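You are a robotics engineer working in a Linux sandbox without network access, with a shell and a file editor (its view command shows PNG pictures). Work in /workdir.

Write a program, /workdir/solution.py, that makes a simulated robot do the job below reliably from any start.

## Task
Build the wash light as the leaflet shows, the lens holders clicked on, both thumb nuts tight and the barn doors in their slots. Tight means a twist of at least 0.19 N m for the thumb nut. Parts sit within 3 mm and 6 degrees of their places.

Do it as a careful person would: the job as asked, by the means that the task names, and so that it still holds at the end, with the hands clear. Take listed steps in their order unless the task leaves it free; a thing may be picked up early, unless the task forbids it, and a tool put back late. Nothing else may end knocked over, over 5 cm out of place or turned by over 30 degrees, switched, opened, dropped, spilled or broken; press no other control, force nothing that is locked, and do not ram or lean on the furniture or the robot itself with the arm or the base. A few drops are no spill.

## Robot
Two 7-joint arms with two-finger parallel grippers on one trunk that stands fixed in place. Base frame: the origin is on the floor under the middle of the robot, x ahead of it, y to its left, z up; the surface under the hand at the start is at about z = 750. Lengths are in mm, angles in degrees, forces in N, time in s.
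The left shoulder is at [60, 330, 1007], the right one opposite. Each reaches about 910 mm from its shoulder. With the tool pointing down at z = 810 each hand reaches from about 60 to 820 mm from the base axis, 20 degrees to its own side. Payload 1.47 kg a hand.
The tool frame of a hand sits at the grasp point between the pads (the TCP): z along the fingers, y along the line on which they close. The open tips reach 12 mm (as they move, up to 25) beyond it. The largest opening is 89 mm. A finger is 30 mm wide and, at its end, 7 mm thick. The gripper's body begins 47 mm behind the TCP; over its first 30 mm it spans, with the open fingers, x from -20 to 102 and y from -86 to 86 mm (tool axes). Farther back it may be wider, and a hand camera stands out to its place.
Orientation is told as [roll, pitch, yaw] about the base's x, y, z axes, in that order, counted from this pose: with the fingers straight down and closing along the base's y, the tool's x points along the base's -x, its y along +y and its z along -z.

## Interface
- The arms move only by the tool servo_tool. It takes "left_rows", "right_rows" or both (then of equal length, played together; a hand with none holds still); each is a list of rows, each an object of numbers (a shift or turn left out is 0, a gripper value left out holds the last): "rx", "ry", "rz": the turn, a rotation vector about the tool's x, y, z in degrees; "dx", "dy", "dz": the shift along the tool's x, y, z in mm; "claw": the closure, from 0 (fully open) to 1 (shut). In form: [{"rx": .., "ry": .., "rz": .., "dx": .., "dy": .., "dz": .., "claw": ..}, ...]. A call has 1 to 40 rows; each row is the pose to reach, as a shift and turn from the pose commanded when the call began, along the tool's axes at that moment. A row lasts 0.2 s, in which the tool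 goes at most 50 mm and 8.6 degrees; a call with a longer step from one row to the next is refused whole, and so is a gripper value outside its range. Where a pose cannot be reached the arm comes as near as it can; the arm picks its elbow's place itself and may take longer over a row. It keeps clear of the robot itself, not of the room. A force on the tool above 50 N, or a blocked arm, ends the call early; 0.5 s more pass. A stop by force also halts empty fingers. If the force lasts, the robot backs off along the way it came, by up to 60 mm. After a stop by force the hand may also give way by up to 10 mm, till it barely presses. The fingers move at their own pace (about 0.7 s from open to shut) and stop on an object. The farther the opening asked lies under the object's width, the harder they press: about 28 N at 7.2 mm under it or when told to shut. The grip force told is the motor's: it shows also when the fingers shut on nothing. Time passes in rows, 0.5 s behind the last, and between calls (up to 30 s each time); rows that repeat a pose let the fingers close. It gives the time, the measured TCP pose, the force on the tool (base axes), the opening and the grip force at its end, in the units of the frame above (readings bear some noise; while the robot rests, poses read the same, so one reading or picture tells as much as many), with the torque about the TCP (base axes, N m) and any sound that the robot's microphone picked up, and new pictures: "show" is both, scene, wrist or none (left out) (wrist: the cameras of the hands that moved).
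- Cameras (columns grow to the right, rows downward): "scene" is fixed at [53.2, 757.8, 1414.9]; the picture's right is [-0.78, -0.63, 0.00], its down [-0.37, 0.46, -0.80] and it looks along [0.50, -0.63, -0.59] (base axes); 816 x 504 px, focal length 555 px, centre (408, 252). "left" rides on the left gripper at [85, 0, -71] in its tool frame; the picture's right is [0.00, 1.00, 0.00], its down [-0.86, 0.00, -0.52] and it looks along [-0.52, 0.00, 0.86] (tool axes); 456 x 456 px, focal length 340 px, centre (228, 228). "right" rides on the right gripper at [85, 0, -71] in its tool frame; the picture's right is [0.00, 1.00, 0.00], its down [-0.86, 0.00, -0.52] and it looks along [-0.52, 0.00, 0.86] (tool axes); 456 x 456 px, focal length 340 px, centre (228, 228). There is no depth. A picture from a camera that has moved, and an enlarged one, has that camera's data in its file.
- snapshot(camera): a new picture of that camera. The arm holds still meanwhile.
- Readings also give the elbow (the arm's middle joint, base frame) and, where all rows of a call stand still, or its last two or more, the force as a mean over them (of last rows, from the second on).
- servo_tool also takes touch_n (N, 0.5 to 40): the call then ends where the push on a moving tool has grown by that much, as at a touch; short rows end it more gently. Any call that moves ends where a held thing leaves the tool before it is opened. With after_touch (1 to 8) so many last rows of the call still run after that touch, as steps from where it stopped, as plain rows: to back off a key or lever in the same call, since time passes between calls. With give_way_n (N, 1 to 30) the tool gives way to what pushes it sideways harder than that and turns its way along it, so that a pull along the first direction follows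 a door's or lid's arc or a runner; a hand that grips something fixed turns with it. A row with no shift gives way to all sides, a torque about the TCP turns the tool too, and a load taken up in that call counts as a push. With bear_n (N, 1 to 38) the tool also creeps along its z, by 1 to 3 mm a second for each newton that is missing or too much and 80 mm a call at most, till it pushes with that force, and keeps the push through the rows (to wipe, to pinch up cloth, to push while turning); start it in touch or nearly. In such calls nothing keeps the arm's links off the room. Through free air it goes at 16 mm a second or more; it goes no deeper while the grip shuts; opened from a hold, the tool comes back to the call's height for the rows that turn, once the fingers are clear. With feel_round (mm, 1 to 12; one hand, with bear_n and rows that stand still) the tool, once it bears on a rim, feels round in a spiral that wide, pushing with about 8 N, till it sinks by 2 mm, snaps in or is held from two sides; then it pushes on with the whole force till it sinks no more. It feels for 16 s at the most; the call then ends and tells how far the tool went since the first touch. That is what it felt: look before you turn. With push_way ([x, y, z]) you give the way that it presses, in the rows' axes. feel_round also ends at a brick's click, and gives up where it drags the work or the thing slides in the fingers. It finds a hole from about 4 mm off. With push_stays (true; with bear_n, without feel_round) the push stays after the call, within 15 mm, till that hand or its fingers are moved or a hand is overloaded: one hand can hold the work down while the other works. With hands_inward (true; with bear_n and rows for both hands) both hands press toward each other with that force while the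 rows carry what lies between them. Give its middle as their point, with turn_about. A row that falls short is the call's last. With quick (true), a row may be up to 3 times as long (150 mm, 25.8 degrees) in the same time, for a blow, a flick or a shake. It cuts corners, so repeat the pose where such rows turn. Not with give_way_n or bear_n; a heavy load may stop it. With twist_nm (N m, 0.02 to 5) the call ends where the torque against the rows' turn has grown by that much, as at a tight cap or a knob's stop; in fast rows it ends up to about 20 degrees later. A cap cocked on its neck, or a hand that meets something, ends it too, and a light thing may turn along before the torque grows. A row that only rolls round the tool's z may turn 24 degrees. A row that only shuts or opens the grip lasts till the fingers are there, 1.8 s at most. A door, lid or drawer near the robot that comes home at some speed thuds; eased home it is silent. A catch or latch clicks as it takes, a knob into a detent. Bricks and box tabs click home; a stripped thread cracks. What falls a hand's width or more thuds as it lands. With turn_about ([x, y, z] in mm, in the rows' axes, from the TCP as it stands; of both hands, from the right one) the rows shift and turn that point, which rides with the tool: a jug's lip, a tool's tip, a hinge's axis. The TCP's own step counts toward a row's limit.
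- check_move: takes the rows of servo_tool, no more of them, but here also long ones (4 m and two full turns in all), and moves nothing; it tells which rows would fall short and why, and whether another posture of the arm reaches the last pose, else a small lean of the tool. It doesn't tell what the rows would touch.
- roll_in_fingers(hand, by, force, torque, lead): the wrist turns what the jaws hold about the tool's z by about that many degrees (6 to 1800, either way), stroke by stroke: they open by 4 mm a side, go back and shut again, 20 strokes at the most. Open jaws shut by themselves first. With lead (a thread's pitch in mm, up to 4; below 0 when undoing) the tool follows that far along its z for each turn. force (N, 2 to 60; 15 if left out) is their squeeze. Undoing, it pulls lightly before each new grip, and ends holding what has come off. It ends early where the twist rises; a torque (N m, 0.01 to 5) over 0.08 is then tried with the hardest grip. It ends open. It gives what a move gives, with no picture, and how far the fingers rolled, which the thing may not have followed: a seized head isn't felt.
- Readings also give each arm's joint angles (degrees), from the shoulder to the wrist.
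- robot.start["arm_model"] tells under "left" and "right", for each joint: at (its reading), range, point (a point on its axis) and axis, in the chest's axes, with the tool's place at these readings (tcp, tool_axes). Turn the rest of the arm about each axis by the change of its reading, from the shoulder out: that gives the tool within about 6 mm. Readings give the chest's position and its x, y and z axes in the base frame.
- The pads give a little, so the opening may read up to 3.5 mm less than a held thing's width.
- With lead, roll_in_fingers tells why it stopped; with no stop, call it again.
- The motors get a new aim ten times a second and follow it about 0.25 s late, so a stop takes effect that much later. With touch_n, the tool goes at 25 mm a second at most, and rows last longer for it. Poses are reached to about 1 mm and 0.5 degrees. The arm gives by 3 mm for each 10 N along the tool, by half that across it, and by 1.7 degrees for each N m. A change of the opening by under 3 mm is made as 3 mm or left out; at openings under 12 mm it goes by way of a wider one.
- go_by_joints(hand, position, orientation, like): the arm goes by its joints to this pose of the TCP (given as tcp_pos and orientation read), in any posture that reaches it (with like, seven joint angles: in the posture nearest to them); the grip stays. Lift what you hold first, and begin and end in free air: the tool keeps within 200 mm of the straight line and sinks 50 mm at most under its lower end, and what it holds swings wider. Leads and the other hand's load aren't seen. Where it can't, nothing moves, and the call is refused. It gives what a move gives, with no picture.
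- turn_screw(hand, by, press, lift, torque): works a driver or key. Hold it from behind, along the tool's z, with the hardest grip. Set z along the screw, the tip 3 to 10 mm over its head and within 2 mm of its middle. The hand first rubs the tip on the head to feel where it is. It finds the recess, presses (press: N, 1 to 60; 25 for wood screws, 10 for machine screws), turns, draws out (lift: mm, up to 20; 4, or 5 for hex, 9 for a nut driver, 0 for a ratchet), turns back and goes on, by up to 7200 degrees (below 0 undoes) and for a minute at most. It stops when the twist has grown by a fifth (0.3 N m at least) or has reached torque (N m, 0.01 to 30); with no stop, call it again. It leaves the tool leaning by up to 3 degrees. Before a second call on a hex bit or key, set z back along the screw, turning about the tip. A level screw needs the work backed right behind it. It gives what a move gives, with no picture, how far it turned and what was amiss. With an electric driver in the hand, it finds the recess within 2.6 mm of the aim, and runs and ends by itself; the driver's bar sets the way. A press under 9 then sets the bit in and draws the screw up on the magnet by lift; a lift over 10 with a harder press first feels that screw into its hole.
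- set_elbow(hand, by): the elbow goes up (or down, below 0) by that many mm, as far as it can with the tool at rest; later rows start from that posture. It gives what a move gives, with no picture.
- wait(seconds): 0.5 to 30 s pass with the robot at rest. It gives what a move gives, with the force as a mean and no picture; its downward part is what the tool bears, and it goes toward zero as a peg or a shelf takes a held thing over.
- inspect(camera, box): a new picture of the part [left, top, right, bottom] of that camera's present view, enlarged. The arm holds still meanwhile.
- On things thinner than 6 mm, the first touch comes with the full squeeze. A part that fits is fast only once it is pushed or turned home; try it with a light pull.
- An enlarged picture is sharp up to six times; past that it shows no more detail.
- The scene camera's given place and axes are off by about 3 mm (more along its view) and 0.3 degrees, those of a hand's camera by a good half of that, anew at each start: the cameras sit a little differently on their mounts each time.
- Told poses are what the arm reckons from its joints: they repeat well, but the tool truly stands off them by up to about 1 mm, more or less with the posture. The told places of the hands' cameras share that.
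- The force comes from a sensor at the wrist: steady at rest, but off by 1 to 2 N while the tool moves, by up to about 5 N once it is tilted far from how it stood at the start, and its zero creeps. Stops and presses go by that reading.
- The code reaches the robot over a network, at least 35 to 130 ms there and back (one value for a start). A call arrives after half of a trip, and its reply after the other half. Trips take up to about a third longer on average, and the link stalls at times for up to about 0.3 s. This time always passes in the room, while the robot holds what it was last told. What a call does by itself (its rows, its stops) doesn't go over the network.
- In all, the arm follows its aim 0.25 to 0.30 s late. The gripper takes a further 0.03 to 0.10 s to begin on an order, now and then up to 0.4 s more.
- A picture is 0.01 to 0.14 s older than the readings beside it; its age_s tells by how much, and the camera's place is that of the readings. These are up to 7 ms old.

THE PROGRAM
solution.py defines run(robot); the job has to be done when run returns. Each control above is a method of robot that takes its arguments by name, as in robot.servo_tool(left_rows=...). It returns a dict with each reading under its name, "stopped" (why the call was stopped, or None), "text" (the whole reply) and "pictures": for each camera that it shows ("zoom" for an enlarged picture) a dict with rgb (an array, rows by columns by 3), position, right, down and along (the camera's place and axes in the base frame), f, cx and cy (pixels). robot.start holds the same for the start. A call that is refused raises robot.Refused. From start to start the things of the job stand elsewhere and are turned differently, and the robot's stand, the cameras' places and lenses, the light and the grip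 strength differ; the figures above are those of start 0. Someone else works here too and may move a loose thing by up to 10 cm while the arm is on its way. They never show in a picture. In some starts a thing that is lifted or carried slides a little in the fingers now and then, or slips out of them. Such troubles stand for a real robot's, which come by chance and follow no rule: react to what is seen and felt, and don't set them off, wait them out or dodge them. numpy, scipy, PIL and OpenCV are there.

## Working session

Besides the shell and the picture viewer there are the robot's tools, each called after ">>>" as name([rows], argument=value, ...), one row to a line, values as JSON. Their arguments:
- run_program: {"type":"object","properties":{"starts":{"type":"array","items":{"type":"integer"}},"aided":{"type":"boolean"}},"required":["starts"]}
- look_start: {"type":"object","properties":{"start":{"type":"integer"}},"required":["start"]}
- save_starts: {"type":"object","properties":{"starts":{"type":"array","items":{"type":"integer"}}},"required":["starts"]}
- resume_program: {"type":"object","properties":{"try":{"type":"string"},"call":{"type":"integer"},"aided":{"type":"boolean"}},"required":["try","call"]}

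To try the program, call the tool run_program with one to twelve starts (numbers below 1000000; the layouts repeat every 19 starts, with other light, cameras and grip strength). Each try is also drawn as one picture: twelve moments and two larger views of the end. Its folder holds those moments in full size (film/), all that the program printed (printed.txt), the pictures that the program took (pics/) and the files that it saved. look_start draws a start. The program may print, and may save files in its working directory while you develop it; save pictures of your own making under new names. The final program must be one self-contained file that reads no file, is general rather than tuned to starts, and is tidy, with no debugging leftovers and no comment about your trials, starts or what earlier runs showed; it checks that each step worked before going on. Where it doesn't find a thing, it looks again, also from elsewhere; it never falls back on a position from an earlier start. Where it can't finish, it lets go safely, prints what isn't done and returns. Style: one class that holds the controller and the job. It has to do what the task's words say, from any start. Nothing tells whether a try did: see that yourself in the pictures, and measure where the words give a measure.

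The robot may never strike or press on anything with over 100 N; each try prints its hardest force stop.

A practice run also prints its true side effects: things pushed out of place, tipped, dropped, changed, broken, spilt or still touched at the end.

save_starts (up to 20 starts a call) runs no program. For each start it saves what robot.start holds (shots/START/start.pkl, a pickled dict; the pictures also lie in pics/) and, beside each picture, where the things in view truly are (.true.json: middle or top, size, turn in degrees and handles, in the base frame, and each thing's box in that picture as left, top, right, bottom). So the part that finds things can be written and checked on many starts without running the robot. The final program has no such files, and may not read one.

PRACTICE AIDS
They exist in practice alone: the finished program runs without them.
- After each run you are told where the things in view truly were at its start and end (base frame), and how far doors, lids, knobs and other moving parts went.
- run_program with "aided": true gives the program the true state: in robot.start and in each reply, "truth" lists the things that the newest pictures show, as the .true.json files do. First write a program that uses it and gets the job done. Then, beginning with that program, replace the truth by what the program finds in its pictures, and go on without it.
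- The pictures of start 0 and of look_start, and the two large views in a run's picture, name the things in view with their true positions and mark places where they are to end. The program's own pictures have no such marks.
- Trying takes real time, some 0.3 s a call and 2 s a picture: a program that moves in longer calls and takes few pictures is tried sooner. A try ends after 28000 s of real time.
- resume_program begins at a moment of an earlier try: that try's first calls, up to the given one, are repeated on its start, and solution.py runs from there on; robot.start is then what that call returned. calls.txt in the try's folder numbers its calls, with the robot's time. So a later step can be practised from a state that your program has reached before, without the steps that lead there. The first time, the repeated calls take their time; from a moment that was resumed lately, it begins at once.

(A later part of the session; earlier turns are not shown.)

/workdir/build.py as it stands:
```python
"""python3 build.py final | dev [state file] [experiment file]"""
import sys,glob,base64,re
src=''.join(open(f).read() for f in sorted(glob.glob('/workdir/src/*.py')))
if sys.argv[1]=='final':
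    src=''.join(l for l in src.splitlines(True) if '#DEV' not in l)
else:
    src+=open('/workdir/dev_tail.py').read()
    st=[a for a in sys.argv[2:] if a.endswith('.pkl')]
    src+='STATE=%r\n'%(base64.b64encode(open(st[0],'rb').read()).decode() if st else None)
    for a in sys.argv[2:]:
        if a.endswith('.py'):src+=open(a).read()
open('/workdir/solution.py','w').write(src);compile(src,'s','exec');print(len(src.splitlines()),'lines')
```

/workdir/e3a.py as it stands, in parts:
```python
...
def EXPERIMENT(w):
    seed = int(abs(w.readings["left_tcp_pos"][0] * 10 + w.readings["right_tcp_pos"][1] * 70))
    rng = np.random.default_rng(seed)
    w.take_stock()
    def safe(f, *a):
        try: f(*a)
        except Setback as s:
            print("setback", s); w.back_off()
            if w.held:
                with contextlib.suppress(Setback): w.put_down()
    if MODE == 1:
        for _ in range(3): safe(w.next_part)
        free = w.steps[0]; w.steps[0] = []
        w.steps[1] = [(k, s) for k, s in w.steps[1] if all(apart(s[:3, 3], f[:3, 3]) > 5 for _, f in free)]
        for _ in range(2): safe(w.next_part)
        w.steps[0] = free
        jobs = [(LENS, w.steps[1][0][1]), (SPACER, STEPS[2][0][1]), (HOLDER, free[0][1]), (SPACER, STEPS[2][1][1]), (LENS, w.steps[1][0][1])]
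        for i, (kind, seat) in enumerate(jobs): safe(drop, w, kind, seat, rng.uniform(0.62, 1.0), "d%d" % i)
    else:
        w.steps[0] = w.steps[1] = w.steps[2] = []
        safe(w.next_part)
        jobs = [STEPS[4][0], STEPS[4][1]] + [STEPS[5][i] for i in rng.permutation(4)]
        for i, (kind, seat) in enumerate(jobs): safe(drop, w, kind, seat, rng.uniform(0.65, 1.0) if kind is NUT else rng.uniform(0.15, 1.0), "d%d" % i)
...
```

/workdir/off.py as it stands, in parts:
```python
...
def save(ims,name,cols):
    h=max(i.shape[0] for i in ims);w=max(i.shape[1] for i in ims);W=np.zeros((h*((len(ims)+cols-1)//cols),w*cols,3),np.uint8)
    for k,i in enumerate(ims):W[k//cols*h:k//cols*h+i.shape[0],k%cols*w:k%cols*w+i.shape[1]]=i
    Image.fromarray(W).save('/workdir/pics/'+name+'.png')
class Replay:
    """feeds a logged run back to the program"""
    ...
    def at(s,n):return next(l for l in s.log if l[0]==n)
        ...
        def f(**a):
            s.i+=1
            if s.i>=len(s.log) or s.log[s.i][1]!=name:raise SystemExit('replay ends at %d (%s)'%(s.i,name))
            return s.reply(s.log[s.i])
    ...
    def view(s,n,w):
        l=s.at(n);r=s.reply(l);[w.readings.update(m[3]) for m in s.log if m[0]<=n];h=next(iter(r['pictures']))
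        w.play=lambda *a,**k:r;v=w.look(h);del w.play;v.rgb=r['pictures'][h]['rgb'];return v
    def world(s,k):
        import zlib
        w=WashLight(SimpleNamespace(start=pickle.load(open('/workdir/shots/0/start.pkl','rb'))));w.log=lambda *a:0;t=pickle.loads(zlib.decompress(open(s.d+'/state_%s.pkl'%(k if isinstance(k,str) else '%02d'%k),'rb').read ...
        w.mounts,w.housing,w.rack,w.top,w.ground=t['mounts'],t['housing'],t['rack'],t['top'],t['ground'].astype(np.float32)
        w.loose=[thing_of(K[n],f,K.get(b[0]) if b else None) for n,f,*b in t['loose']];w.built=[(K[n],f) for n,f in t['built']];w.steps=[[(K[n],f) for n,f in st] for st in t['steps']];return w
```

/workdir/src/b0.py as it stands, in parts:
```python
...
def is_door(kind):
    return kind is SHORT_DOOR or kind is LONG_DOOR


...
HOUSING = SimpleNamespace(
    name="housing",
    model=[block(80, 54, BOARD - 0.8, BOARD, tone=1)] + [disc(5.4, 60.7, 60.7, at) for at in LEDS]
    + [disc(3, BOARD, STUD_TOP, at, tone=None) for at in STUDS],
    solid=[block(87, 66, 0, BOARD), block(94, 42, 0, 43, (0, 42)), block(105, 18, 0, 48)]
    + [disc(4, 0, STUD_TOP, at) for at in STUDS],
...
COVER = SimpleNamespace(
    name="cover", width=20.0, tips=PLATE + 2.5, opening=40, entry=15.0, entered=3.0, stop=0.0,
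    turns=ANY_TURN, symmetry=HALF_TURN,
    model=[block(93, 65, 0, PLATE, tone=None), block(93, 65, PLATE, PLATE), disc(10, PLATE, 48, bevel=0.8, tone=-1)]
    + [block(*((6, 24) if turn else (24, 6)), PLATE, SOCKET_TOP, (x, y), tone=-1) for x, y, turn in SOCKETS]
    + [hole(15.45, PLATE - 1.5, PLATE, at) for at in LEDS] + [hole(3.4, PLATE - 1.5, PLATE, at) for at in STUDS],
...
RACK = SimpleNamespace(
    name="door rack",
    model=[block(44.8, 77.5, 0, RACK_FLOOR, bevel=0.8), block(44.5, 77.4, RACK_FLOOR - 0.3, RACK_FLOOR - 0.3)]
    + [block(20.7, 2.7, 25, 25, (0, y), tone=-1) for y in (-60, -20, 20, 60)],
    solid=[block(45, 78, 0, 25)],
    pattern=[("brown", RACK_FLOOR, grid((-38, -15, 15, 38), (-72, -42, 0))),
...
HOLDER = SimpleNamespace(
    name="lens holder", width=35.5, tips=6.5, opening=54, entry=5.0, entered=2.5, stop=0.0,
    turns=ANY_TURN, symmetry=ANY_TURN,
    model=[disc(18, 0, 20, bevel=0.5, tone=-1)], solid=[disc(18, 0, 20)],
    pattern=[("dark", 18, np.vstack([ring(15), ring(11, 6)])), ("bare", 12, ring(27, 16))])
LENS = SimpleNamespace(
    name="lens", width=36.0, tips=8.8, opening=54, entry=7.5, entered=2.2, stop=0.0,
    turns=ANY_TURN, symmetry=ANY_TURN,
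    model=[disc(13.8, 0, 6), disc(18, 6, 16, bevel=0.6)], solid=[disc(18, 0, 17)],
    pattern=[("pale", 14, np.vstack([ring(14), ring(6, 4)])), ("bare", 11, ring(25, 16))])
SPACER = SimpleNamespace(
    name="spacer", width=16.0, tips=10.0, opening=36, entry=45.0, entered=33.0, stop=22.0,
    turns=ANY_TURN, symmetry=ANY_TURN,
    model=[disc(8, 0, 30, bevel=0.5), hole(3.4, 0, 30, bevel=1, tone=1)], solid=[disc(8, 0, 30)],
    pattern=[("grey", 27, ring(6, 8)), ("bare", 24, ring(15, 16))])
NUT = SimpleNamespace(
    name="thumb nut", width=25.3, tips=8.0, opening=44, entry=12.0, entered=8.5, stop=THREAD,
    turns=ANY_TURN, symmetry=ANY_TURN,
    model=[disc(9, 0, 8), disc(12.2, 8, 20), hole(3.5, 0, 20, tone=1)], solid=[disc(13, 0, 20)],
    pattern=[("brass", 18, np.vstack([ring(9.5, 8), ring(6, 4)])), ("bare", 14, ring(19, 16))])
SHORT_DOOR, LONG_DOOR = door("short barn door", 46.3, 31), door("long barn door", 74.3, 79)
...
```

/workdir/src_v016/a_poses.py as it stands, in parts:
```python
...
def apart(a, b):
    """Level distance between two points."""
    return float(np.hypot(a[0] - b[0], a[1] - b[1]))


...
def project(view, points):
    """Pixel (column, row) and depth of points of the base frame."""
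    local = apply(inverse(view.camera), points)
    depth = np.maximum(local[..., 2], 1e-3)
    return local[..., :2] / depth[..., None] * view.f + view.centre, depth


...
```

>>> run_program(starts=[20,23,26,29], aided=true)

```text
start 20: the program ran to its end; ended at 396 s after 185 calls; force stops 0; side effects: none; picture: runs/018_start20/film.png
truly, at the start (base frame, mm): wash light housing middle [421.0, 57.0, 800.0], turned -87.0 degrees; frosted lens middle [244.0, -38.0, 758.0], turned 17.0 degrees; frosted lens middle [267.0, -203.0, 758.0], turned -45.0 degrees; frosted lens middle [466.0, -87.0, 758.0], turned 100.0 degrees; frosted lens middle [351.0, -91.0, 758.0], turned 133.0 degrees; front cover middle [561.0, 381.0, 774.0], turned 1.0 degrees; cover spacer middle [323.0, 196.0, 765.0], turned -83.0 degrees; cover spacer middle [489.0, 226.0, 765.0], turned -146.0 degrees; long barn door middle [567.0, -247.0, 800.0], turned -93.0 degrees; long barn door middle [527.0, -245.0, 800.0], turned -93.0 degrees; short barn door middle [486.0, -243.0, 800.0], turned -93.0 degrees; short barn door middle [446.0, -240.0, 800.0], turned -93.0 degrees; lens holder middle [253.0, 87.0, 760.0], turned 163.0 degrees; lens holder middle [396.0, 314.0, 760.0], turned -171.0 degrees; lens holder middle [260.0, 303.0, 760.0], turned -57.0 degrees; lens holder middle [568.0, 106.0, 760.0], turned -85.0 degrees
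truly, at the end (base frame, mm): wash light housing middle [421.0, 57.0, 800.0], turned -87.0 degrees; frosted lens middle [267.0, -203.0, 758.0], turned -45.0 degrees; frosted lens middle [467.0, -89.0, 758.0], turned 105.0 degrees; frosted lens middle [351.0, -91.0, 758.0], turned 133.0 degrees; front cover middle [410.0, 57.0, 823.0], turned -87.0 degrees; cover spacer middle [489.0, 226.0, 765.0], turned -146.0 degrees; long barn door middle [612.0, -238.0, 761.0], turned -83.0 degrees; long barn door middle [562.0, -194.0, 771.0], turned -87.0 degrees; short barn door middle [594.0, -22.0, 752.0], turned -47.0 degrees; short barn door middle [335.0, -127.0, 762.0], turned -37.0 degrees; lens holder middle [568.0, 106.0, 760.0], turned -85.0 degrees; thumb nut middle [396.0, -85.0, 762.0], turned -64.0 degrees; thumb nut middle [357.0, 20.0, 844.0], turned 104.0 degrees; leaflet middle [775.0, 5.0, 883.0], turned -101.0 degrees; door holder middle [506.0, -244.0, 763.0], turned -93.0 degrees
, -95), ('mb nut', 540, -120)]
0 cover left [561. 381.] 0 270 270
  work [-0.29 -0.21 -0.65  0.02] 1.0 428 [0.04 0.04 0.08 0.04]
  spot [-0.2  0.4 -0.3  0.1] 0.94 767
  spot [ 0.1 -0.5 -0.1 -0.1] 0.81 417
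  [53] grip [560.9, 381.4, 811.3] F [0.8, 0.6, -0.1] w 20.1 j [-23  20  18 120  -9  41  92] 
  held [ 0.36  0.14 -0.07  0.24  0.01  0.01] 0.89 594
  [60] down -2.2 off [-0.2 -0.2] [409.9, 56.8, 863.7] F [0.0, 0.3, -2.6] w 20.1 j [ -6   6  44 130  -5  47  44] 
  end -2.2
  cover [ 0.62  2.75 -1.32 -0.07] 0.4 299
  placed [-0.06 -0.02 -5.6  -0.08 -0.  ] 0.96 737 [0.03 0.03 0.05 0.03 0.01]
  spot [-1.8  0.7] 0.83 70
  spot [-0.7  0.1] 0.88 80
  [68] grip [240.4, -94.5, 783.8] F [-0.1, 0.9, 0.3] w 25.7 j [ 18  25  49 129 -32  38  15] 
DROP d0 thumb nut share 0.75 [364.  32. 866.] housing frame [ 23. -46. 117.] [{'name': 'thumb nut', 'centre': [538.0, -121.0, 760.0], 'yaw': 89.0, 'tilt': 0}]
  spot [-1.9 -1. ] 0.91 80
  spot [0.1 0.1] 0.87 82
  [89] grip [539.1, -118.6, 783.4] F [-0.3, 0.5, -0.6] w 26.0 j [38 48  4 79  6 53 97] 
DROP d1 thumb nut share 0.81 [448. -37. 865.] housing frame [ 95.  35. 116.] []
  rack [ 0.7 -0.4  0.   0. ] 0.92 354
  rack [-1.6  0.3 -0.5 -0.2] 0.86 214
  [110] grip [527.4, -243.6, 832.7] F [0.0, 0.5, -0.3] w 1.9 j [-18  14  29 125  -9  43 -70] 
DROP d2 long barn door share 0.24 [ 531. -190.  796.] housing frame [252. 111.  47.] [{'name': 'long barn door', 'centre': [530.0, -192.0, 802.0], 'yaw': -92.0, 'tilt': 25}]
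  rack [ 0.3 -0.6 -0.3  0.2] 0.84 440
  rack [ 0.2  0.  -0.2  0.1] 0.83 294
  [129] grip [447.1, -239.5, 832.5] F [0.1, 0.6, -0.2] w 1.9 j [  1  -1  13 142   0  38 106] 
DROP d3 short barn door share 0.60 [ 316. -143.  764.] housing frame [ 195. -102.   15.] [{'name': 'short barn door', 'centre': [335.0, -127.0, 762.0], 'yaw': -37.0, 'tilt': 74}]
  rack [ 0.8  0.2 -0.4 -0.2] 0.8 558
  rack [-0.3 -0.  -0.7  0.2] 0.64 231
  [148] grip [566.4, -245.8, 833.0] F [0.0, 0.5, -0.3] w 1.9 j [ 33  20 -25 117  12  45 -86] 
DROP d4 long barn door share 0.16 [ 575. -221.  789.] housing frame [285. 153.  40.] [{'name': 'long barn door', 'centre': [611.0, -238.0, 761.0], 'yaw': -83.0, 'tilt': 106}]
  rack [-0.3  0.2 -0.5 -0.1] 0.85 710
  rack [-0.4 -0.2 -0.6  0. ] 0.84 622
  [169] grip [486.8, -241.8, 832.2] F [-0.5, 0.4, 0.0] w 1.9 j [ 72  12 -60 134  16  41  93] 
DROP d5 short barn door share 0.53 [568. -37. 763.] housing frame [100. 154.  14.] [{'name': 'short barn door', 'centre': [594.0, -22.0, 752.0], 'yaw': -47.0, 'tilt': 92}]

start 23: the program ran to its end; ended at 449 s after 189 calls; force stops 0; side effects: none; picture: runs/018_start23/film.png
truly, at the start (base frame, mm): wash light housing middle [493.0, 179.0, 800.0], turned 26.0 degrees; frosted lens middle [420.0, -91.0, 758.0], turned -97.0 degrees; frosted lens middle [355.0, -178.0, 758.0], turned -174.0 degrees; frosted lens middle [297.0, -273.0, 758.0], turned -154.0 degrees; frosted lens middle [418.0, -26.0, 758.0], turned 92.0 degrees; front cover middle [604.0, 430.0, 774.0], turned 35.0 degrees; cover spacer middle [367.0, -76.0, 765.0], turned -94.0 degrees; cover spacer middle [350.0, 425.0, 765.0], turned -69.0 degrees; long barn door middle [613.0, -192.0, 800.0], turned -86.0 degrees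; long barn door middle [573.0, -195.0, 800.0], turned -86.0 degrees; short barn door middle [532.0, -197.0, 800.0], turned -86.0 degrees; short barn door middle [492.0, -200.0, 800.0], turned -86.0 degrees; lens holder middle [276.0, 48.0, 760.0], turned 9.0 degrees; lens holder middle [394.0, 512.0, 760.0], turned 163.0 degrees; lens holder middle [296.0, 227.0, 760.0], turned 15.0 degrees; lens holder middle [311.0, 294.0, 760.0], turned -130.0 degrees
truly, at the end (base frame, mm): wash light housing middle [493.0, 179.0, 800.0], turned 26.0 degrees; front cover middle [499.0, 170.0, 823.0], turned -154.0 degrees; cover spacer middle [367.0, -76.0, 765.0], turned -94.0 degrees; cover spacer middle [350.0, 425.0, 765.0], turned -69.0 degrees; long barn door middle [484.0, 261.0, 804.0], turned -144.0 degrees; long barn door middle [582.0, 31.0, 753.0], turned -140.0 degrees; short barn door middle [582.0, -26.0, 757.0], turned -74.0 degrees; short barn door middle [595.0, -7.0, 752.0], turned -152.0 degrees; lens holder middle [394.0, 512.0, 760.0], turned 163.0 degrees; lens holder middle [296.0, 227.0, 760.0], turned 15.0 degrees; lens holder middle [311.0, 294.0, 760.0], turned -130.0 degrees; thumb nut middle [361.0, 33.0, 760.0], turned 16.0 degrees; leaflet middle [808.0, 61.0, 883.0], turned -91.0 degrees
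, 482, -41)]
0 cover left [604. 430.] 0 75 75
  work [0.06 0.05 0.13 0.01] 1.0 438 [0.04 0.04 0.07 0.04]
  spot [ 0.1  0.4  0.2 -0. ] 0.95 753
  spot [-0.  -0.3 -0.4  0. ] 0.9 397
  [54] grip [603.3, 430.6, 812.1] F [0.3, -0.3, 0.3] w 19.6 j [  7  28 -20 108  13  46  92] 
  held [ 0.08 -0.05 -0.19  0.19 -0.09  0.06] 0.89 558
  [60] down -2.0 off [ 0.4 -0.3] [498.5, 169.5, 865.2] F [0.5, -0.1, -2.1] w 19.6 j [ 26   7  -6 127   1  46 -59] 
  end -2.0
  cover [-3.36 -2.63  0.26 -0.18] 0.47 326
  placed [ 0.75  0.28 -5.87 -0.14  0.  ] 0.97 731 [0.03 0.03 0.05 0.02 0.01]
  spot [0.1 0.3] 0.9 77
  spot [-0.3  0.1] 0.95 86
  [68] grip [308.5, -12.7, 784.1] F [0.7, -0.8, 1.1] w 25.6 j [ 48  10   6 139  -2  30 -19] 
   [71] servo_tool stopped=None heard=thud
DROP d0 thumb nut share 0.65 [396.  69. 855.] housing frame [-137.  -45.  104.] []
  spot [-1.9 -0.4] 0.86 74
  spot [ 0.3 -0. ] 0.92 85
  [87] grip [480.8, -41.4, 783.9] F [0.4, -0.8, -0.1] w 25.2 j [  42   31   -1  106    0   42 -124] 
   [90] servo_tool stopped=None heard=thud
DROP d1 thumb nut share 0.85 [597. 126. 856.] housing frame [ 68. -83. 106.] []
  rack [-1.  -0.5 -0.4 -0.1] 0.94 403
  rack [ 0.1 -0.1  0.1 -0.4] 0.96 244
  [111] grip [492.2, -198.8, 832.8] F [1.4, -0.5, -0.1] w 2.0 j [-15  10  32 131  -8  41 -71] 
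DROP d2 short barn door share 0.48 [616. -34. 763.] housing frame [  14. -235.   13.] [{'name': 'short barn door', 'centre': [595.0, -7.0, 752.0], 'yaw': -152.0, 'tilt': 92}]
  rack [ 0.6  0.6 -0.4  0.2] 0.92 505
  rack [-0.6 -0.2 -0.9  0.1] 0.84 357
  [130] grip [572.3, -193.6, 832.3] F [-0.4, -0.9, 0.2] w 2.0 j [-17  25  35 113 -19  48 -65] 
DROP d3 long barn door share 0.90 [544.  69. 864.] housing frame [  -4. -110.  113.] [{'name': 'long barn door', 'centre': [582.0, 31.0, 753.0], 'yaw': -140.0, 'tilt': 88}]
  rack [-0.3 -0.8 -0.4  0.5] 0.82 493
  rack [-0.2 -0.2 -0.4 -0.1] 0.88 487
  [151] grip [532.0, -194.3, 832.4] F [0.9, -0.5, 0.2] w 2.0 j [ 31  55  28  64 -20  60 -30] 
DROP d4 short barn door share 0.49 [550. -20. 764.] housing frame [ -39. -192.   14.] [{'name': 'short barn door', 'centre': [582.0, -26.0, 757.0], 'yaw': -74.0, 'tilt': 92}]
  rack [ 1.   1.1 -0.1 -0.3] 0.92 749
  rack [-0.2  0.2 -0.3 -0. ] 0.93 436
  [173] grip [612.5, -193.5, 832.3] F [-0.5, -0.9, -0.5] w 2.0 j [ -6  28  19 104  -1  48 -82] 
DROP d5 long barn door share 0.96 [496. 203. 867.] housing frame [ 13.  30. 117.] [{'name': 'long barn door', 'centre': [484.0, 261.0, 804.0], 'yaw': -144.0, 'tilt': 146}]

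start 26: the program ran to its end; ended at 438 s after 180 calls; force stops 0; side effects: none; picture: runs/018_start26/film.png
truly, at the start (base frame, mm): wash light housing middle [575.0, 154.0, 800.0], turned -178.0 degrees; frosted lens middle [350.0, 170.0, 758.0], turned -95.0 degrees; frosted lens middle [347.0, -200.0, 758.0], turned -120.0 degrees; frosted lens middle [425.0, -66.0, 758.0], turned -36.0 degrees; frosted lens middle [466.0, -250.0, 758.0], turned -55.0 degrees; front cover middle [515.0, 490.0, 774.0], turned -114.0 degrees; cover spacer middle [352.0, 440.0, 765.0], turned -107.0 degrees; cover spacer middle [378.0, 61.0, 765.0], turned -140.0 degrees; long barn door middle [653.0, -134.0, 800.0], turned -73.0 degrees; long barn door middle [614.0, -146.0, 800.0], turned -73.0 degrees; short barn door middle [575.0, -158.0, 800.0], turned -73.0 degrees; short barn door middle [537.0, -169.0, 800.0], turned -73.0 degrees; lens holder middle [340.0, 382.0, 760.0], turned 33.0 degrees; lens holder middle [589.0, 323.0, 760.0], turned -90.0 degrees; lens holder middle [394.0, 255.0, 760.0], turned 159.0 degrees; lens holder middle [424.0, 182.0, 760.0], turned -60.0 degrees
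truly, at the end (base frame, mm): wash light housing middle [575.0, 154.0, 800.0], turned -178.0 degrees; frosted lens middle [350.0, 170.0, 758.0], turned -95.0 degrees; frosted lens middle [425.0, -66.0, 758.0], turned -36.0 degrees; frosted lens middle [466.0, -250.0, 758.0], turned -55.0 degrees; front cover middle [479.0, 542.0, 774.0], turned -115.0 degrees; cover spacer middle [352.0, 440.0, 765.0], turned -107.0 degrees; cover spacer middle [378.0, 61.0, 765.0], turned -140.0 degrees; long barn door middle [701.0, 2.0, 752.0], turned -74.0 degrees; long barn door middle [566.0, 38.0, 752.0], turned -177.0 degrees; short barn door middle [614.0, -129.0, 777.0], turned -66.0 degrees; short barn door middle [544.0, -42.0, 752.0], turned -79.0 degrees; lens holder middle [340.0, 382.0, 760.0], turned 33.0 degrees; lens holder middle [589.0, 323.0, 760.0], turned -90.0 degrees; lens holder middle [394.0, 255.0, 760.0], turned 159.0 degrees; lens holder middle [424.0, 182.0, 760.0], turned -60.0 degrees; thumb nut middle [451.0, 138.0, 760.0], turned 117.0 degrees
9  0.96  0.54  0.01 -0.   -0.09] 1.0
calib left [ 2.02 -1.69  0.11 -0.03  2.4  -2.5   1.03  0.02 -0.02 -0.09] 1.0
stock [('n door', 537, -169), ('n door', 575, -157), ('n door', 613, -145), ('n door', 652, -134), ('cover', 515, 490), ('holder', 340, 384), ('holder', 588, 324), ('holder', 394, 256), ('holder', 424, 182), ('lens', 466, -250), ('lens', 352, 171), ('lens', 346, -201), ('lens', 427, -65), ('spacer', 352, 441), ('spacer', 379, 61), ('mb nut', 346, -103), ('mb nut', 525, -25)]
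0 cover left [515. 490.] 0 45 45
  work [-0.09  0.13 -0.14  0.03] 1.0 431 [0.04 0.04 0.08 0.04]
  spot [ 0.   0.1 -0.1 -0.1] 0.95 702
setback the fingers met something on their way down
  spot [-0.3 -0.6] 0.9 77
  spot [-0.2  0. ] 0.93 86
  [57] grip [346.2, -103.7, 783.5] F [-0.6, 0.3, -0.4] w 25.2 j [ 43  26  14 117  -9  39 123] 
DROP d0 thumb nut share 0.98 [620. 159. 865.] housing frame [-45.   7. 115.] []
  spot [-0.4  0.1] 0.94 80
  spot [ 0.  -0.4] 0.82 75
  [77] grip [524.8, -25.1, 783.8] F [-0.5, 0.1, 0.0] w 26.0 j [ 33  35   6 100  -5  45 130] 
DROP d1 thumb nut share 1.00 [498. 148. 866.] housing frame [ 77.  15. 116.] []
  rack [-0.1  0.  -0.4 -0.1] 0.97 324
  rack [-0.9 -0.4 -0.3  0. ] 0.79 198
  [97] grip [613.4, -145.7, 833.0] F [0.0, -1.0, 0.1] w 2.0 j [ -2  32  25  98 -17  53 -78] 
DROP d2 long barn door share 0.96 [565.  89. 820.] housing frame [12. 76. 70.] [{'name': 'long barn door', 'centre': [566.0, 38.0, 752.0], 'yaw': -177.0, 'tilt': 92}]
  rack [ 1.4 -0.2 -0.2  0.1] 0.81 404
  rack [ 0.  -0.  -0.3 -0. ] 0.81 294
  [119] grip [650.2, -128.8, 831.7] F [-0.5, 0.4, -0.3] w 2.0 j [ 24  60  23  56 -12  54 -34] 
DROP d3 long barn door share 0.41 [684.   6. 821.] housing frame [-105.  162.   71.] [{'name': 'long barn door', 'centre': [701.0, 2.0, 752.0], 'yaw': -74.0, 'tilt': 92}]
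  rack [-1.2  0.2  0.2  0.1] 0.94 709
  rack [-0.   0.6 -0.  -0.1] 0.96 340
  [142] grip [536.0, -168.3, 832.7] F [0.8, -0.3, -0.3] w 2.0 j [  8  17  12 120  -5  44 -85] 
DROP d4 short barn door share 0.47 [503. -37. 789.] housing frame [ 77. 199.  39.] [{'name': 'short barn door', 'centre': [544.0, -42.0, 752.0], 'yaw': -79.0, 'tilt': 92}]
  rack [ 0.7 -0.5 -0.6  0. ] 0.87 753
  rack [-0.2 -0.4 -0.5  0. ] 0.92 679
  [164] grip [574.2, -155.2, 833.2] F [-0.1, 0.0, 0.5] w 2.0 j [ 28  53  24  66 -18  58 -23] 
DROP d5 short barn door share 0.20 [ 588. -136.  791.] housing frame [ -5. 301.  41.] [{'name': 'short barn door', 'centre': [614.0, -129.0, 777.0], 'yaw': -66.0, 'tilt': 90}]

start 29: the program ran to its end; ended at 464 s after 192 calls; force stops 0; side effects: none; picture: runs/018_start29/film.png
truly, at the start (base frame, mm): wash light housing middle [462.0, 6.0, 800.0], turned -89.0 degrees; frosted lens middle [317.0, -275.0, 758.0], turned -108.0 degrees; frosted lens middle [578.0, -162.0, 758.0], turned 7.0 degrees; frosted lens middle [444.0, -189.0, 758.0], turned -57.0 degrees; frosted lens middle [377.0, -182.0, 758.0], turned 173.0 degrees; front cover middle [580.0, 277.0, 774.0], turned 74.0 degrees; cover spacer middle [580.0, -21.0, 765.0], turned -66.0 degrees; cover spacer middle [407.0, 302.0, 765.0], turned -149.0 degrees; long barn door middle [644.0, -287.0, 800.0], turned -98.0 degrees; long barn door middle [604.0, -282.0, 800.0], turned -98.0 degrees; short barn door middle [563.0, -276.0, 800.0], turned -98.0 degrees; short barn door middle [524.0, -270.0, 800.0], turned -98.0 degrees; lens holder middle [451.0, 152.0, 760.0], turned 119.0 degrees; lens holder middle [280.0, -39.0, 760.0], turned -22.0 degrees; lens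 holder middle [608.0, 48.0, 760.0], turned -47.0 degrees; lens holder middle [359.0, 205.0, 760.0], turned -168.0 degrees
truly, at the end (base frame, mm): wash light housing middle [462.0, 6.0, 800.0], turned -89.0 degrees; frosted lens middle [317.0, -275.0, 758.0], turned -108.0 degrees; frosted lens middle [578.0, -162.0, 758.0], turned 7.0 degrees; frosted lens middle [444.0, -189.0, 758.0], turned -57.0 degrees; frosted lens middle [377.0, -182.0, 758.0], turned 173.0 degrees; front cover middle [451.0, 5.0, 823.0], turned -89.0 degrees; cover spacer middle [568.0, -39.0, 758.0], turned -32.0 degrees; long barn door middle [674.0, -199.0, 786.0], turned -59.0 degrees; long barn door middle [599.0, -56.0, 760.0], turned 46.0 degrees; short barn door middle [508.0, -220.0, 765.0], turned -149.0 degrees; short barn door middle [463.0, 80.0, 849.0], turned -152.0 degrees; lens holder middle [451.0, 152.0, 760.0], turned 119.0 degrees; lens holder middle [280.0, -39.0, 760.0], turned -22.0 degrees; lens holder middle [608.0, 48.0, 760.0], turned -47.0 degrees; lens holder middle [359.0, 205.0, 760.0], turned -168.0 degrees; thumb nut middle [408.0, -74.0, 843.0], turned -77.0 degrees
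s', 443, -189), ('spacer', 406, 302), ('spacer', 579, -22), ('mb nut', 290, 73), ('mb nut', 383, -266)]
0 cover left [580. 278.] 0 15 195
  work [-0.09  0.    0.21  0.03] 1.0 439 [0.03 0.04 0.07 0.04]
  spot [-0.   0.   0.4  0. ] 0.97 676
  spot [-0.1 -0.   0.  -0. ] 0.86 436
  [54] grip [580.0, 277.6, 812.3] F [-0.8, 0.1, 0.3] w 19.5 j [ 20  23 -15 116   8  43  89] 
  held [-0.03  0.01  0.04  0.14 -0.01 -0.09] 0.88 619
  [61] down -1.3 off [-0.9 -0.6] [451.5, 5.6, 865.8] F [-0.1, -0.3, -2.7] w 19.5 j [ 38  14   2 117   0  49 -34] 
  end -1.3
  cover [ 3.9  -0.03  0.07  0.19] 0.38 247
  placed [ 0.36 -0.55 -5.92  0.22 -0.  ] 0.9 606 [0.03 0.03 0.06 0.03 0.01]
  spot [-0.   0.2] 0.9 77
  spot [-0.1  0.1] 0.88 81
  [69] grip [383.0, -265.4, 783.1] F [-0.3, 0.0, -0.3] w 25.7 j [ 58  54   5  66  -4  60 -11] 
DROP d0 thumb nut share 0.81 [455.  -1. 868.] housing frame [  7.   4. 117.] []
  spot [0.1 0.1] 0.86 74
  spot [0.3 0.2] 0.93 86
  [89] grip [289.4, 73.4, 783.4] F [-0.6, 0.2, 0.0] w 26.1 j [  78   -2  -30  155   -2   27 -115] 
DROP d1 thumb nut share 0.92 [414. -72. 866.] housing frame [ 78. -38. 116.] []
  rack [-1.1  0.1 -0.8 -0.1] 0.86 320
  rack [ 1.2 -0.6  0.2 -0.1] 0.82 220
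  [112] grip [602.3, -281.2, 832.6] F [1.2, -0.4, -0.1] w 2.0 j [-21  26  29 109 -16  49 114] 
DROP d2 long barn door share 0.67 [577.  -3. 864.] housing frame [ 12. 126. 114.] [{'name': 'long barn door', 'centre': [599.0, -56.0, 760.0], 'yaw': 46.0, 'tilt': 104}]
  rack [-0.4  0.2 -0.5  0. ] 0.91 479
  rack [-0.2  0.1 -0.7  0.2] 0.97 373
  [135] grip [642.4, -287.9, 832.6] F [-0.6, -0.1, -0.1] w 2.0 j [ 30  34 -31  98  21  54  89] 
DROP d3 long barn door share 0.29 [ 674. -189.  764.] housing frame [199. 220.  14.] [{'name': 'long barn door', 'centre': [674.0, -199.0, 786.0], 'yaw': -59.0, 'tilt': 0}]
  rack [-0.4  0.2  0.1 -0.1] 0.91 678
  rack [-0.  -0.  -0.4  0. ] 0.94 337
  [154] grip [523.5, -269.7, 832.4] F [0.3, 0.1, -0.2] w 2.0 j [  5  11   3 128  -1  41 -74] 
DROP d4 short barn door share 0.99 [463.  70. 866.] housing frame [-63.  13. 116.] [{'name': 'short barn door', 'centre': [463.0, 80.0, 849.0], 'yaw': -152.0, 'tilt': 83}]
  rack [ 0.3 -0.  -0.7 -0. ] 0.94 788
  rack [-0.1 -0.1 -0.5  0. ] 0.93 676
  [178] grip [562.7, -276.4, 833.0] F [0.3, 0.1, -0.2] w 2.0 j [-17  18  24 119 -11  45 -68] 
DROP d5 short barn door share 0.52 [ 489. -197.  789.] housing frame [204.  35.  39.] [{'name': 'short barn door', 'centre': [508.0, -220.0, 765.0], 'yaw': -149.0, 'tilt': 67}]
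```

```bash
cd /workdir && sed -i 's/^    w.take_stock()$/    w.take_stock(); print("\\n" * 0)/' e3a.py && cat >> e3a.py <<'E'
import builtins
_p = builtins.print
def print(*a, **k):
    if str(a[0]).startswith(("DROP", "setback", "Trace", "  TRUE")): _p(*a, **k)
E
python3 build.py dev e3a.py
```

```text
1534 lines
```

>>> run_program(starts=[21,25,28,31], aided=true)

```text
start 21: the program ran to its end; ended at 614 s after 257 calls; force stops 0; side effects: none; picture: runs/019_start21/film.png
truly, at the start (base frame, mm): wash light housing middle [630.0, 64.0, 800.0], turned -88.0 degrees; frosted lens middle [452.0, -243.0, 758.0], turned 155.0 degrees; frosted lens middle [489.0, -150.0, 758.0], turned -162.0 degrees; frosted lens middle [433.0, -63.0, 758.0], turned 176.0 degrees; frosted lens middle [593.0, -98.0, 758.0], turned -30.0 degrees; front cover middle [743.0, 336.0, 774.0], turned -87.0 degrees; cover spacer middle [812.0, 81.0, 765.0], turned -29.0 degrees; cover spacer middle [681.0, -107.0, 765.0], turned -36.0 degrees; long barn door middle [677.0, -243.0, 800.0], turned -77.0 degrees; long barn door middle [638.0, -253.0, 800.0], turned -77.0 degrees; short barn door middle [597.0, -262.0, 800.0], turned -77.0 degrees; short barn door middle [558.0, -271.0, 800.0], turned -77.0 degrees; lens holder middle [514.0, 245.0, 760.0], turned -119.0 degrees; lens holder middle [477.0, 117.0, 760.0], turned 17.0 degrees; lens holder middle [434.0, 192.0, 760.0], turned 88.0 degrees; lens holder middle [565.0, 424.0, 760.0], turned 57.0 degrees
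truly, at the end (base frame, mm): wash light housing middle [630.0, 64.0, 800.0], turned -88.0 degrees; frosted lens middle [452.0, -243.0, 758.0], turned 155.0 degrees; frosted lens middle [495.0, 24.0, 758.0], turned 47.0 degrees; frosted lens middle [469.0, 67.0, 758.0], turned -149.0 degrees; frosted lens middle [593.0, -98.0, 758.0], turned -30.0 degrees; front cover middle [743.0, 336.0, 774.0], turned -87.0 degrees; cover spacer middle [692.0, 28.0, 801.0], turned 14.0 degrees; cover spacer middle [632.0, 89.0, 841.0], turned -65.0 degrees; long barn door middle [677.0, -243.0, 800.0], turned -77.0 degrees; long barn door middle [638.0, -253.0, 800.0], turned -77.0 degrees; short barn door middle [597.0, -262.0, 800.0], turned -77.0 degrees; short barn door middle [558.0, -271.0, 800.0], turned -77.0 degrees; lens holder middle [591.0, 34.0, 816.0], turned -43.0 degrees; lens holder middle [597.0, -5.0, 816.0], turned -177.0 degrees; lens holder middle [589.0, 92.0, 816.0], turned -180.0 degrees; lens holder middle [647.0, 93.0, 816.0], turned -121.0 degrees
setback the lens is not to be seen
setback the lens is not to be seen
DROP d0 lens share 0.77 [548.  35. 841.] housing frame [ 26. -72.  91.] [{'name': 'frosted lens', 'centre': [495.0, 24.0, 758.0], 'yaw': 47.0, 'tilt': 180}]
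DROP d1 spacer share 0.95 [628. 100. 864.] housing frame [-37.  10. 114.] [{'name': 'cover spacer', 'centre': [632.0, 89.0, 841.0], 'yaw': -65.0, 'tilt': 0}]
DROP d2 lens holder share 0.91 [608.   1. 865.] housing frame [ 61. -13. 116.] [{'name': 'lens holder', 'centre': [597.0, -5.0, 816.0], 'yaw': -177.0, 'tilt': 0}]
DROP d3 spacer share 0.70 [692.  24. 827.] housing frame [41. 72. 77.] [{'name': 'cover spacer', 'centre': [692.0, 28.0, 801.0], 'yaw': 14.0, 'tilt': 36}]
DROP d4 lens share 0.65 [477.  72. 774.] housing frame [ -13. -142.   25.] [{'name': 'frosted lens', 'centre': [469.0, 67.0, 758.0], 'yaw': -149.0, 'tilt': 0}]

start 25: the program ran to its end; ended at 603 s after 253 calls; force stops 0; side effects: none; picture: runs/019_start25/film.png
truly, at the start (base frame, mm): wash light housing middle [638.0, 39.0, 800.0], turned 60.0 degrees; frosted lens middle [456.0, 59.0, 758.0], turned -66.0 degrees; frosted lens middle [437.0, -47.0, 758.0], turned -169.0 degrees; frosted lens middle [525.0, 270.0, 758.0], turned -135.0 degrees; frosted lens middle [386.0, -163.0, 758.0], turned -13.0 degrees; front cover middle [778.0, 404.0, 774.0], turned 78.0 degrees; cover spacer middle [474.0, 400.0, 765.0], turned -179.0 degrees; cover spacer middle [577.0, 271.0, 765.0], turned -84.0 degrees; long barn door middle [633.0, -195.0, 800.0], turned -62.0 degrees; long barn door middle [598.0, -214.0, 800.0], turned -62.0 degrees; short barn door middle [562.0, -234.0, 800.0], turned -62.0 degrees; short barn door middle [527.0, -253.0, 800.0], turned -62.0 degrees; lens holder middle [637.0, 211.0, 760.0], turned 56.0 degrees; lens holder middle [378.0, 53.0, 760.0], turned 111.0 degrees; lens holder middle [726.0, 239.0, 760.0], turned 60.0 degrees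; lens holder middle [376.0, 274.0, 760.0], turned -38.0 degrees
truly, at the end (base frame, mm): wash light housing middle [638.0, 39.0, 800.0], turned 60.0 degrees; frosted lens middle [456.0, 59.0, 758.0], turned -66.0 degrees; frosted lens middle [437.0, -47.0, 758.0], turned -169.0 degrees; frosted lens middle [610.0, 71.0, 814.0], turned -173.0 degrees; frosted lens middle [605.0, -126.0, 768.0], turned 140.0 degrees; front cover middle [778.0, 404.0, 774.0], turned 78.0 degrees; cover spacer middle [672.0, 218.0, 765.0], turned -105.0 degrees; cover spacer middle [707.0, 163.0, 765.0], turned -177.0 degrees; long barn door middle [598.0, -214.0, 800.0], turned -62.0 degrees; short barn door middle [562.0, -234.0, 800.0], turned -62.0 degrees; short barn door middle [527.0, -253.0, 800.0], turned -62.0 degrees; lens holder middle [687.0, 45.0, 816.0], turned -153.0 degrees; lens holder middle [566.0, 147.0, 760.0], turned -129.0 degrees; lens holder middle [658.0, -6.0, 816.0], turned -150.0 degrees; lens holder middle [608.0, 23.0, 816.0], turned -127.0 degrees; thumb nut middle [441.0, 262.0, 760.0], turned -140.0 degrees
setback the lens is not to be seen
setback the lens is not to be seen
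DROP d0 lens share 0.97 [639. -18. 865.] housing frame [-51. -18. 115.] [{'name': 'frosted lens', 'centre': [605.0, -126.0, 768.0], 'yaw': 140.0, 'tilt': 96}]
DROP d1 spacer share 0.65 [675. 206. 789.] housing frame [163.  61.  39.] [{'name': 'cover spacer', 'centre': [672.0, 218.0, 765.0], 'yaw': -105.0, 'tilt': 0}]
DROP d2 lens holder share 0.80 [573. 140. 820.] housing frame [ 55. 117.  70.] [{'name': 'lens holder', 'centre': [566.0, 147.0, 760.0], 'yaw': -129.0, 'tilt': 0}]
DROP d3 spacer share 0.80 [705. 155. 821.] housing frame [133.  10.  71.] [{'name': 'cover spacer', 'centre': [707.0, 163.0, 765.0], 'yaw': -177.0, 'tilt': 0}]
DROP d4 lens share 0.84 [617.  58. 841.] housing frame [ 5. 39. 91.] [{'name': 'frosted lens', 'centre': [610.0, 71.0, 814.0], 'yaw': -173.0, 'tilt': 0}]

start 28: the program ran to its end; ended at 604 s after 251 calls; force stops 0; side effects: none; picture: runs/019_start28/film.png
truly, at the start (base frame, mm): wash light housing middle [504.0, 18.0, 800.0], turned -86.0 degrees; frosted lens middle [627.0, -13.0, 758.0], turned -157.0 degrees; frosted lens middle [379.0, -261.0, 758.0], turned -79.0 degrees; frosted lens middle [436.0, -337.0, 758.0], turned -134.0 degrees; frosted lens middle [529.0, -167.0, 758.0], turned 67.0 degrees; front cover middle [622.0, 318.0, 774.0], turned -69.0 degrees; cover spacer middle [513.0, -224.0, 765.0], turned -146.0 degrees; cover spacer middle [386.0, 181.0, 765.0], turned -116.0 degrees; long barn door middle [697.0, -317.0, 800.0], turned -94.0 degrees; long barn door middle [658.0, -315.0, 800.0], turned -94.0 degrees; short barn door middle [616.0, -312.0, 800.0], turned -94.0 degrees; short barn door middle [576.0, -309.0, 800.0], turned -94.0 degrees; lens holder middle [345.0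, 239.0, 760.0], turned -172.0 degrees; lens holder middle [457.0, 198.0, 760.0], turned 139.0 degrees; lens holder middle [649.0, 72.0, 760.0], turned -165.0 degrees; lens holder middle [348.0, 51.0, 760.0], turned -81.0 degrees
truly, at the end (base frame, mm): wash light housing middle [503.0, 18.0, 800.0], turned -87.0 degrees; frosted lens middle [627.0, -13.0, 758.0], turned -157.0 degrees; frosted lens middle [473.0, -50.0, 814.0], turned -153.0 degrees; frosted lens middle [393.0, -66.0, 758.0], turned 31.0 degrees; frosted lens middle [529.0, -167.0, 758.0], turned 67.0 degrees; front cover middle [622.0, 318.0, 774.0], turned -69.0 degrees; cover spacer middle [444.0, -107.0, 765.0], turned -136.0 degrees; cover spacer middle [450.0, 124.0, 765.0], turned -114.0 degrees; long barn door middle [697.0, -317.0, 800.0], turned -94.0 degrees; long barn door middle [658.0, -315.0, 800.0], turned -94.0 degrees; short barn door middle [616.0, -312.0, 800.0], turned -94.0 degrees; short barn door middle [576.0, -309.0, 800.0], turned -94.0 degrees; lens holder middle [518.0, 177.0, 760.0], turned 110.0 degrees; lens holder middle [465.0, -13.0, 816.0], turned 35.0 degrees; lens holder middle [523.0, -10.0, 816.0], turned 49.0 degrees; lens holder middle [462.0, 45.0, 816.0], turned -27.0 degrees
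setback the lens is not to be seen
setback the lens is not to be seen
DROP d0 lens share 0.82 [464. -38. 864.] housing frame [ 54. -32. 115.] [{'name': 'frosted lens', 'centre': [467.0, -47.0, 819.0], 'yaw': -146.0, 'tilt': 27}]
DROP d1 spacer share 0.77 [457. 115. 864.] housing frame [-99. -29. 115.] [{'name': 'cover spacer', 'centre': [450.0, 124.0, 765.0], 'yaw': -114.0, 'tilt': 0}]
DROP d2 lens holder share 0.70 [520. 169. 814.] housing frame [-149.   37.   64.] [{'name': 'lens holder', 'centre': [518.0, 177.0, 760.0], 'yaw': 110.0, 'tilt': 0}]
DROP d3 spacer share 0.81 [447. -98. 820.] housing frame [113. -52.  70.] [{'name': 'cover spacer', 'centre': [444.0, -107.0, 765.0], 'yaw': -136.0, 'tilt': 0}]
DROP d4 lens share 0.88 [442. -23. 840.] housing frame [ 38. -52.  90.] [{'name': 'frosted lens', 'centre': [473.0, -50.0, 814.0], 'yaw': -153.0, 'tilt': 0}]

start 31: the program ran to its end; ended at 568 s after 236 calls; force stops 0; side effects: none; picture: runs/019_start31/film.png
truly, at the start (base frame, mm): wash light housing middle [558.0, 46.0, 800.0], turned -90.0 degrees; frosted lens middle [441.0, 118.0, 758.0], turned 106.0 degrees; frosted lens middle [367.0, -24.0, 758.0], turned -24.0 degrees; frosted lens middle [676.0, -57.0, 758.0], turned 170.0 degrees; frosted lens middle [683.0, -255.0, 758.0], turned 75.0 degrees; front cover middle [630.0, 391.0, 774.0], turned -146.0 degrees; cover spacer middle [464.0, -86.0, 765.0], turned 30.0 degrees; cover spacer middle [734.0, 3.0, 765.0], turned -81.0 degrees; long barn door middle [543.0, -231.0, 800.0], turned -111.0 degrees; long barn door middle [506.0, -217.0, 800.0], turned -111.0 degrees; short barn door middle [467.0, -202.0, 800.0], turned -111.0 degrees; short barn door middle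 [430.0, -188.0, 800.0], turned -111.0 degrees; lens holder middle [444.0, 254.0, 760.0], turned -92.0 degrees; lens holder middle [680.0, 76.0, 760.0], turned 106.0 degrees; lens holder middle [703.0, 228.0, 760.0], turned -90.0 degrees; lens holder middle [450.0, 364.0, 760.0], turned 39.0 degrees
truly, at the end (base frame, mm): wash light housing middle [558.0, 46.0, 800.0], turned -90.0 degrees; frosted lens middle [441.0, 118.0, 758.0], turned 106.0 degrees; frosted lens middle [407.0, -81.0, 758.0], turned -24.0 degrees; frosted lens middle [676.0, -57.0, 758.0], turned 170.0 degrees; frosted lens middle [572.0, -111.0, 768.0], turned 9.0 degrees; front cover middle [630.0, 391.0, 774.0], turned -146.0 degrees; cover spacer middle [473.0, 107.0, 758.0], turned -12.0 degrees; cover spacer middle [577.0, -23.0, 814.0], turned 145.0 degrees; long barn door middle [543.0, -231.0, 800.0], turned -111.0 degrees; long barn door middle [506.0, -217.0, 800.0], turned -111.0 degrees; short barn door middle [467.0, -202.0, 800.0], turned -111.0 degrees; short barn door middle [430.0, -188.0, 800.0], turned -111.0 degrees; lens holder middle [518.0, 17.0, 816.0], turned -78.0 degrees; lens holder middle [680.0, 76.0, 760.0], turned 106.0 degrees; lens holder middle [441.0, 191.0, 760.0], turned 122.0 degrees; lens holder middle [576.0, 17.0, 816.0], turned -97.0 degrees
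setback it slipped out of the fingers
setback the lens is not to be seen
setback the lens is not to be seen
setback it is not where it was
DROP d1 spacer share 0.82 [458.  92. 820.] housing frame [-46. -90.  69.] [{'name': 'cover spacer', 'centre': [473.0, 107.0, 758.0], 'yaw': -12.0, 'tilt': 90}]
DROP d2 lens holder share 0.63 [441. 189. 793.] housing frame [-142. -108.   43.] [{'name': 'lens holder', 'centre': [441.0, 191.0, 760.0], 'yaw': 122.0, 'tilt': 0}]
DROP d3 spacer share 1.00 [559.  -6. 864.] housing frame [ 52.  12. 114.] [{'name': 'cover spacer', 'centre': [561.0, -16.0, 814.0], 'yaw': -22.0, 'tilt': 90}]
DROP d4 lens share 0.82 [568. -35. 866.] housing frame [ 81.  21. 116.] [{'name': 'frosted lens', 'centre': [572.0, -111.0, 768.0], 'yaw': 9.0, 'tilt': 90}]
```

```bash
cd /workdir && cat >> off.py <<'E'
def case(run,name):
    import zlib
    r=Replay(run);w=r.world(name);t=pickle.loads(zlib.decompress(open(r.d+'/state_%s.pkl'%name,'rb').read()))
    K={k.name:k for k in(HOUSING,COVER,RACK,HOLDER,LENS,SPACER,NUT,SHORT_DOOR,LONG_DOOR)}
    kind=K[t['kind']];views=[r.view(n,w) for n in t['ns']]
    T=[u for n in t['ns'] for u in r.at(n)[3]['truth'] if kind.name.split()[-1] in u['name'] and (kind is not LENS or 'holder' not in u['name']) and (not is_door(kind) or kind.name==u['name'])]
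    return SimpleNamespace(r=r,w=w,kind=kind,spot=t['spot'],views=views,T=sorted(T,key=lambda u:apart(u['centre'],t['spot'])),name=run[-2:]+name)
def cases(pat):
    return [(f.split('/')[-2],f[-6:-4]) for f in sorted(glob.glob('/workdir/runs/'+pat+'*/state_d*.pkl'))]
def crop(v,p,half,size=228):
    c=project(v,np.array(p,float))[0];M=np.array([[size/2/half,0,size/2-c[0]*size/2/half],[0,size/2/half,size/2-c[1]*size/2/half]])
    return cv2.warpAffine(v.rgb,M,(size,size),flags=cv2.INTER_CUBIC)
E
cat > t12.py <<'E'
from off import *
ims=[]
for run,n in cases('019'):
    c=case(run,n)
    if not c.T or c.T[0]['tilt']==0 and c.T[0]['centre'][2]<770: continue
    print(c.name,c.T[0])
    ims+=[crop(v,c.T[0]['centre'],57,190) for v in (c.views+c.views)[:5]][::1][:4]
save(ims,'h3',8)
E
python3 t12.py
```

```text
21d0 {'name': 'frosted lens', 'centre': [495.0, 24.0, 758.0], 'yaw': 47.0, 'tilt': 180}
21d1 {'name': 'cover spacer', 'centre': [632.0, 89.0, 841.0], 'yaw': -65.0, 'tilt': 0}
21d2 {'name': 'lens holder', 'centre': [597.0, -5.0, 816.0], 'yaw': -177.0, 'tilt': 0}
21d3 {'name': 'cover spacer', 'centre': [692.0, 28.0, 801.0], 'yaw': 14.0, 'tilt': 36}
25d0 {'name': 'frosted lens', 'centre': [605.0, -126.0, 768.0], 'yaw': 140.0, 'tilt': 96}
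25d4 {'name': 'frosted lens', 'centre': [610.0, 71.0, 814.0], 'yaw': -173.0, 'tilt': 0}
28d0 {'name': 'frosted lens', 'centre': [467.0, -47.0, 819.0], 'yaw': -146.0, 'tilt': 27}
28d4 {'name': 'frosted lens', 'centre': [473.0, -50.0, 814.0], 'yaw': -153.0, 'tilt': 0}
31d1 {'name': 'cover spacer', 'centre': [473.0, 107.0, 758.0], 'yaw': -12.0, 'tilt': 90}
31d3 {'name': 'cover spacer', 'centre': [561.0, -16.0, 814.0], 'yaw': -22.0, 'tilt': 90}
31d4 {'name': 'frosted lens', 'centre': [572.0, -111.0, 768.0], 'yaw': 9.0, 'tilt': 90}
```

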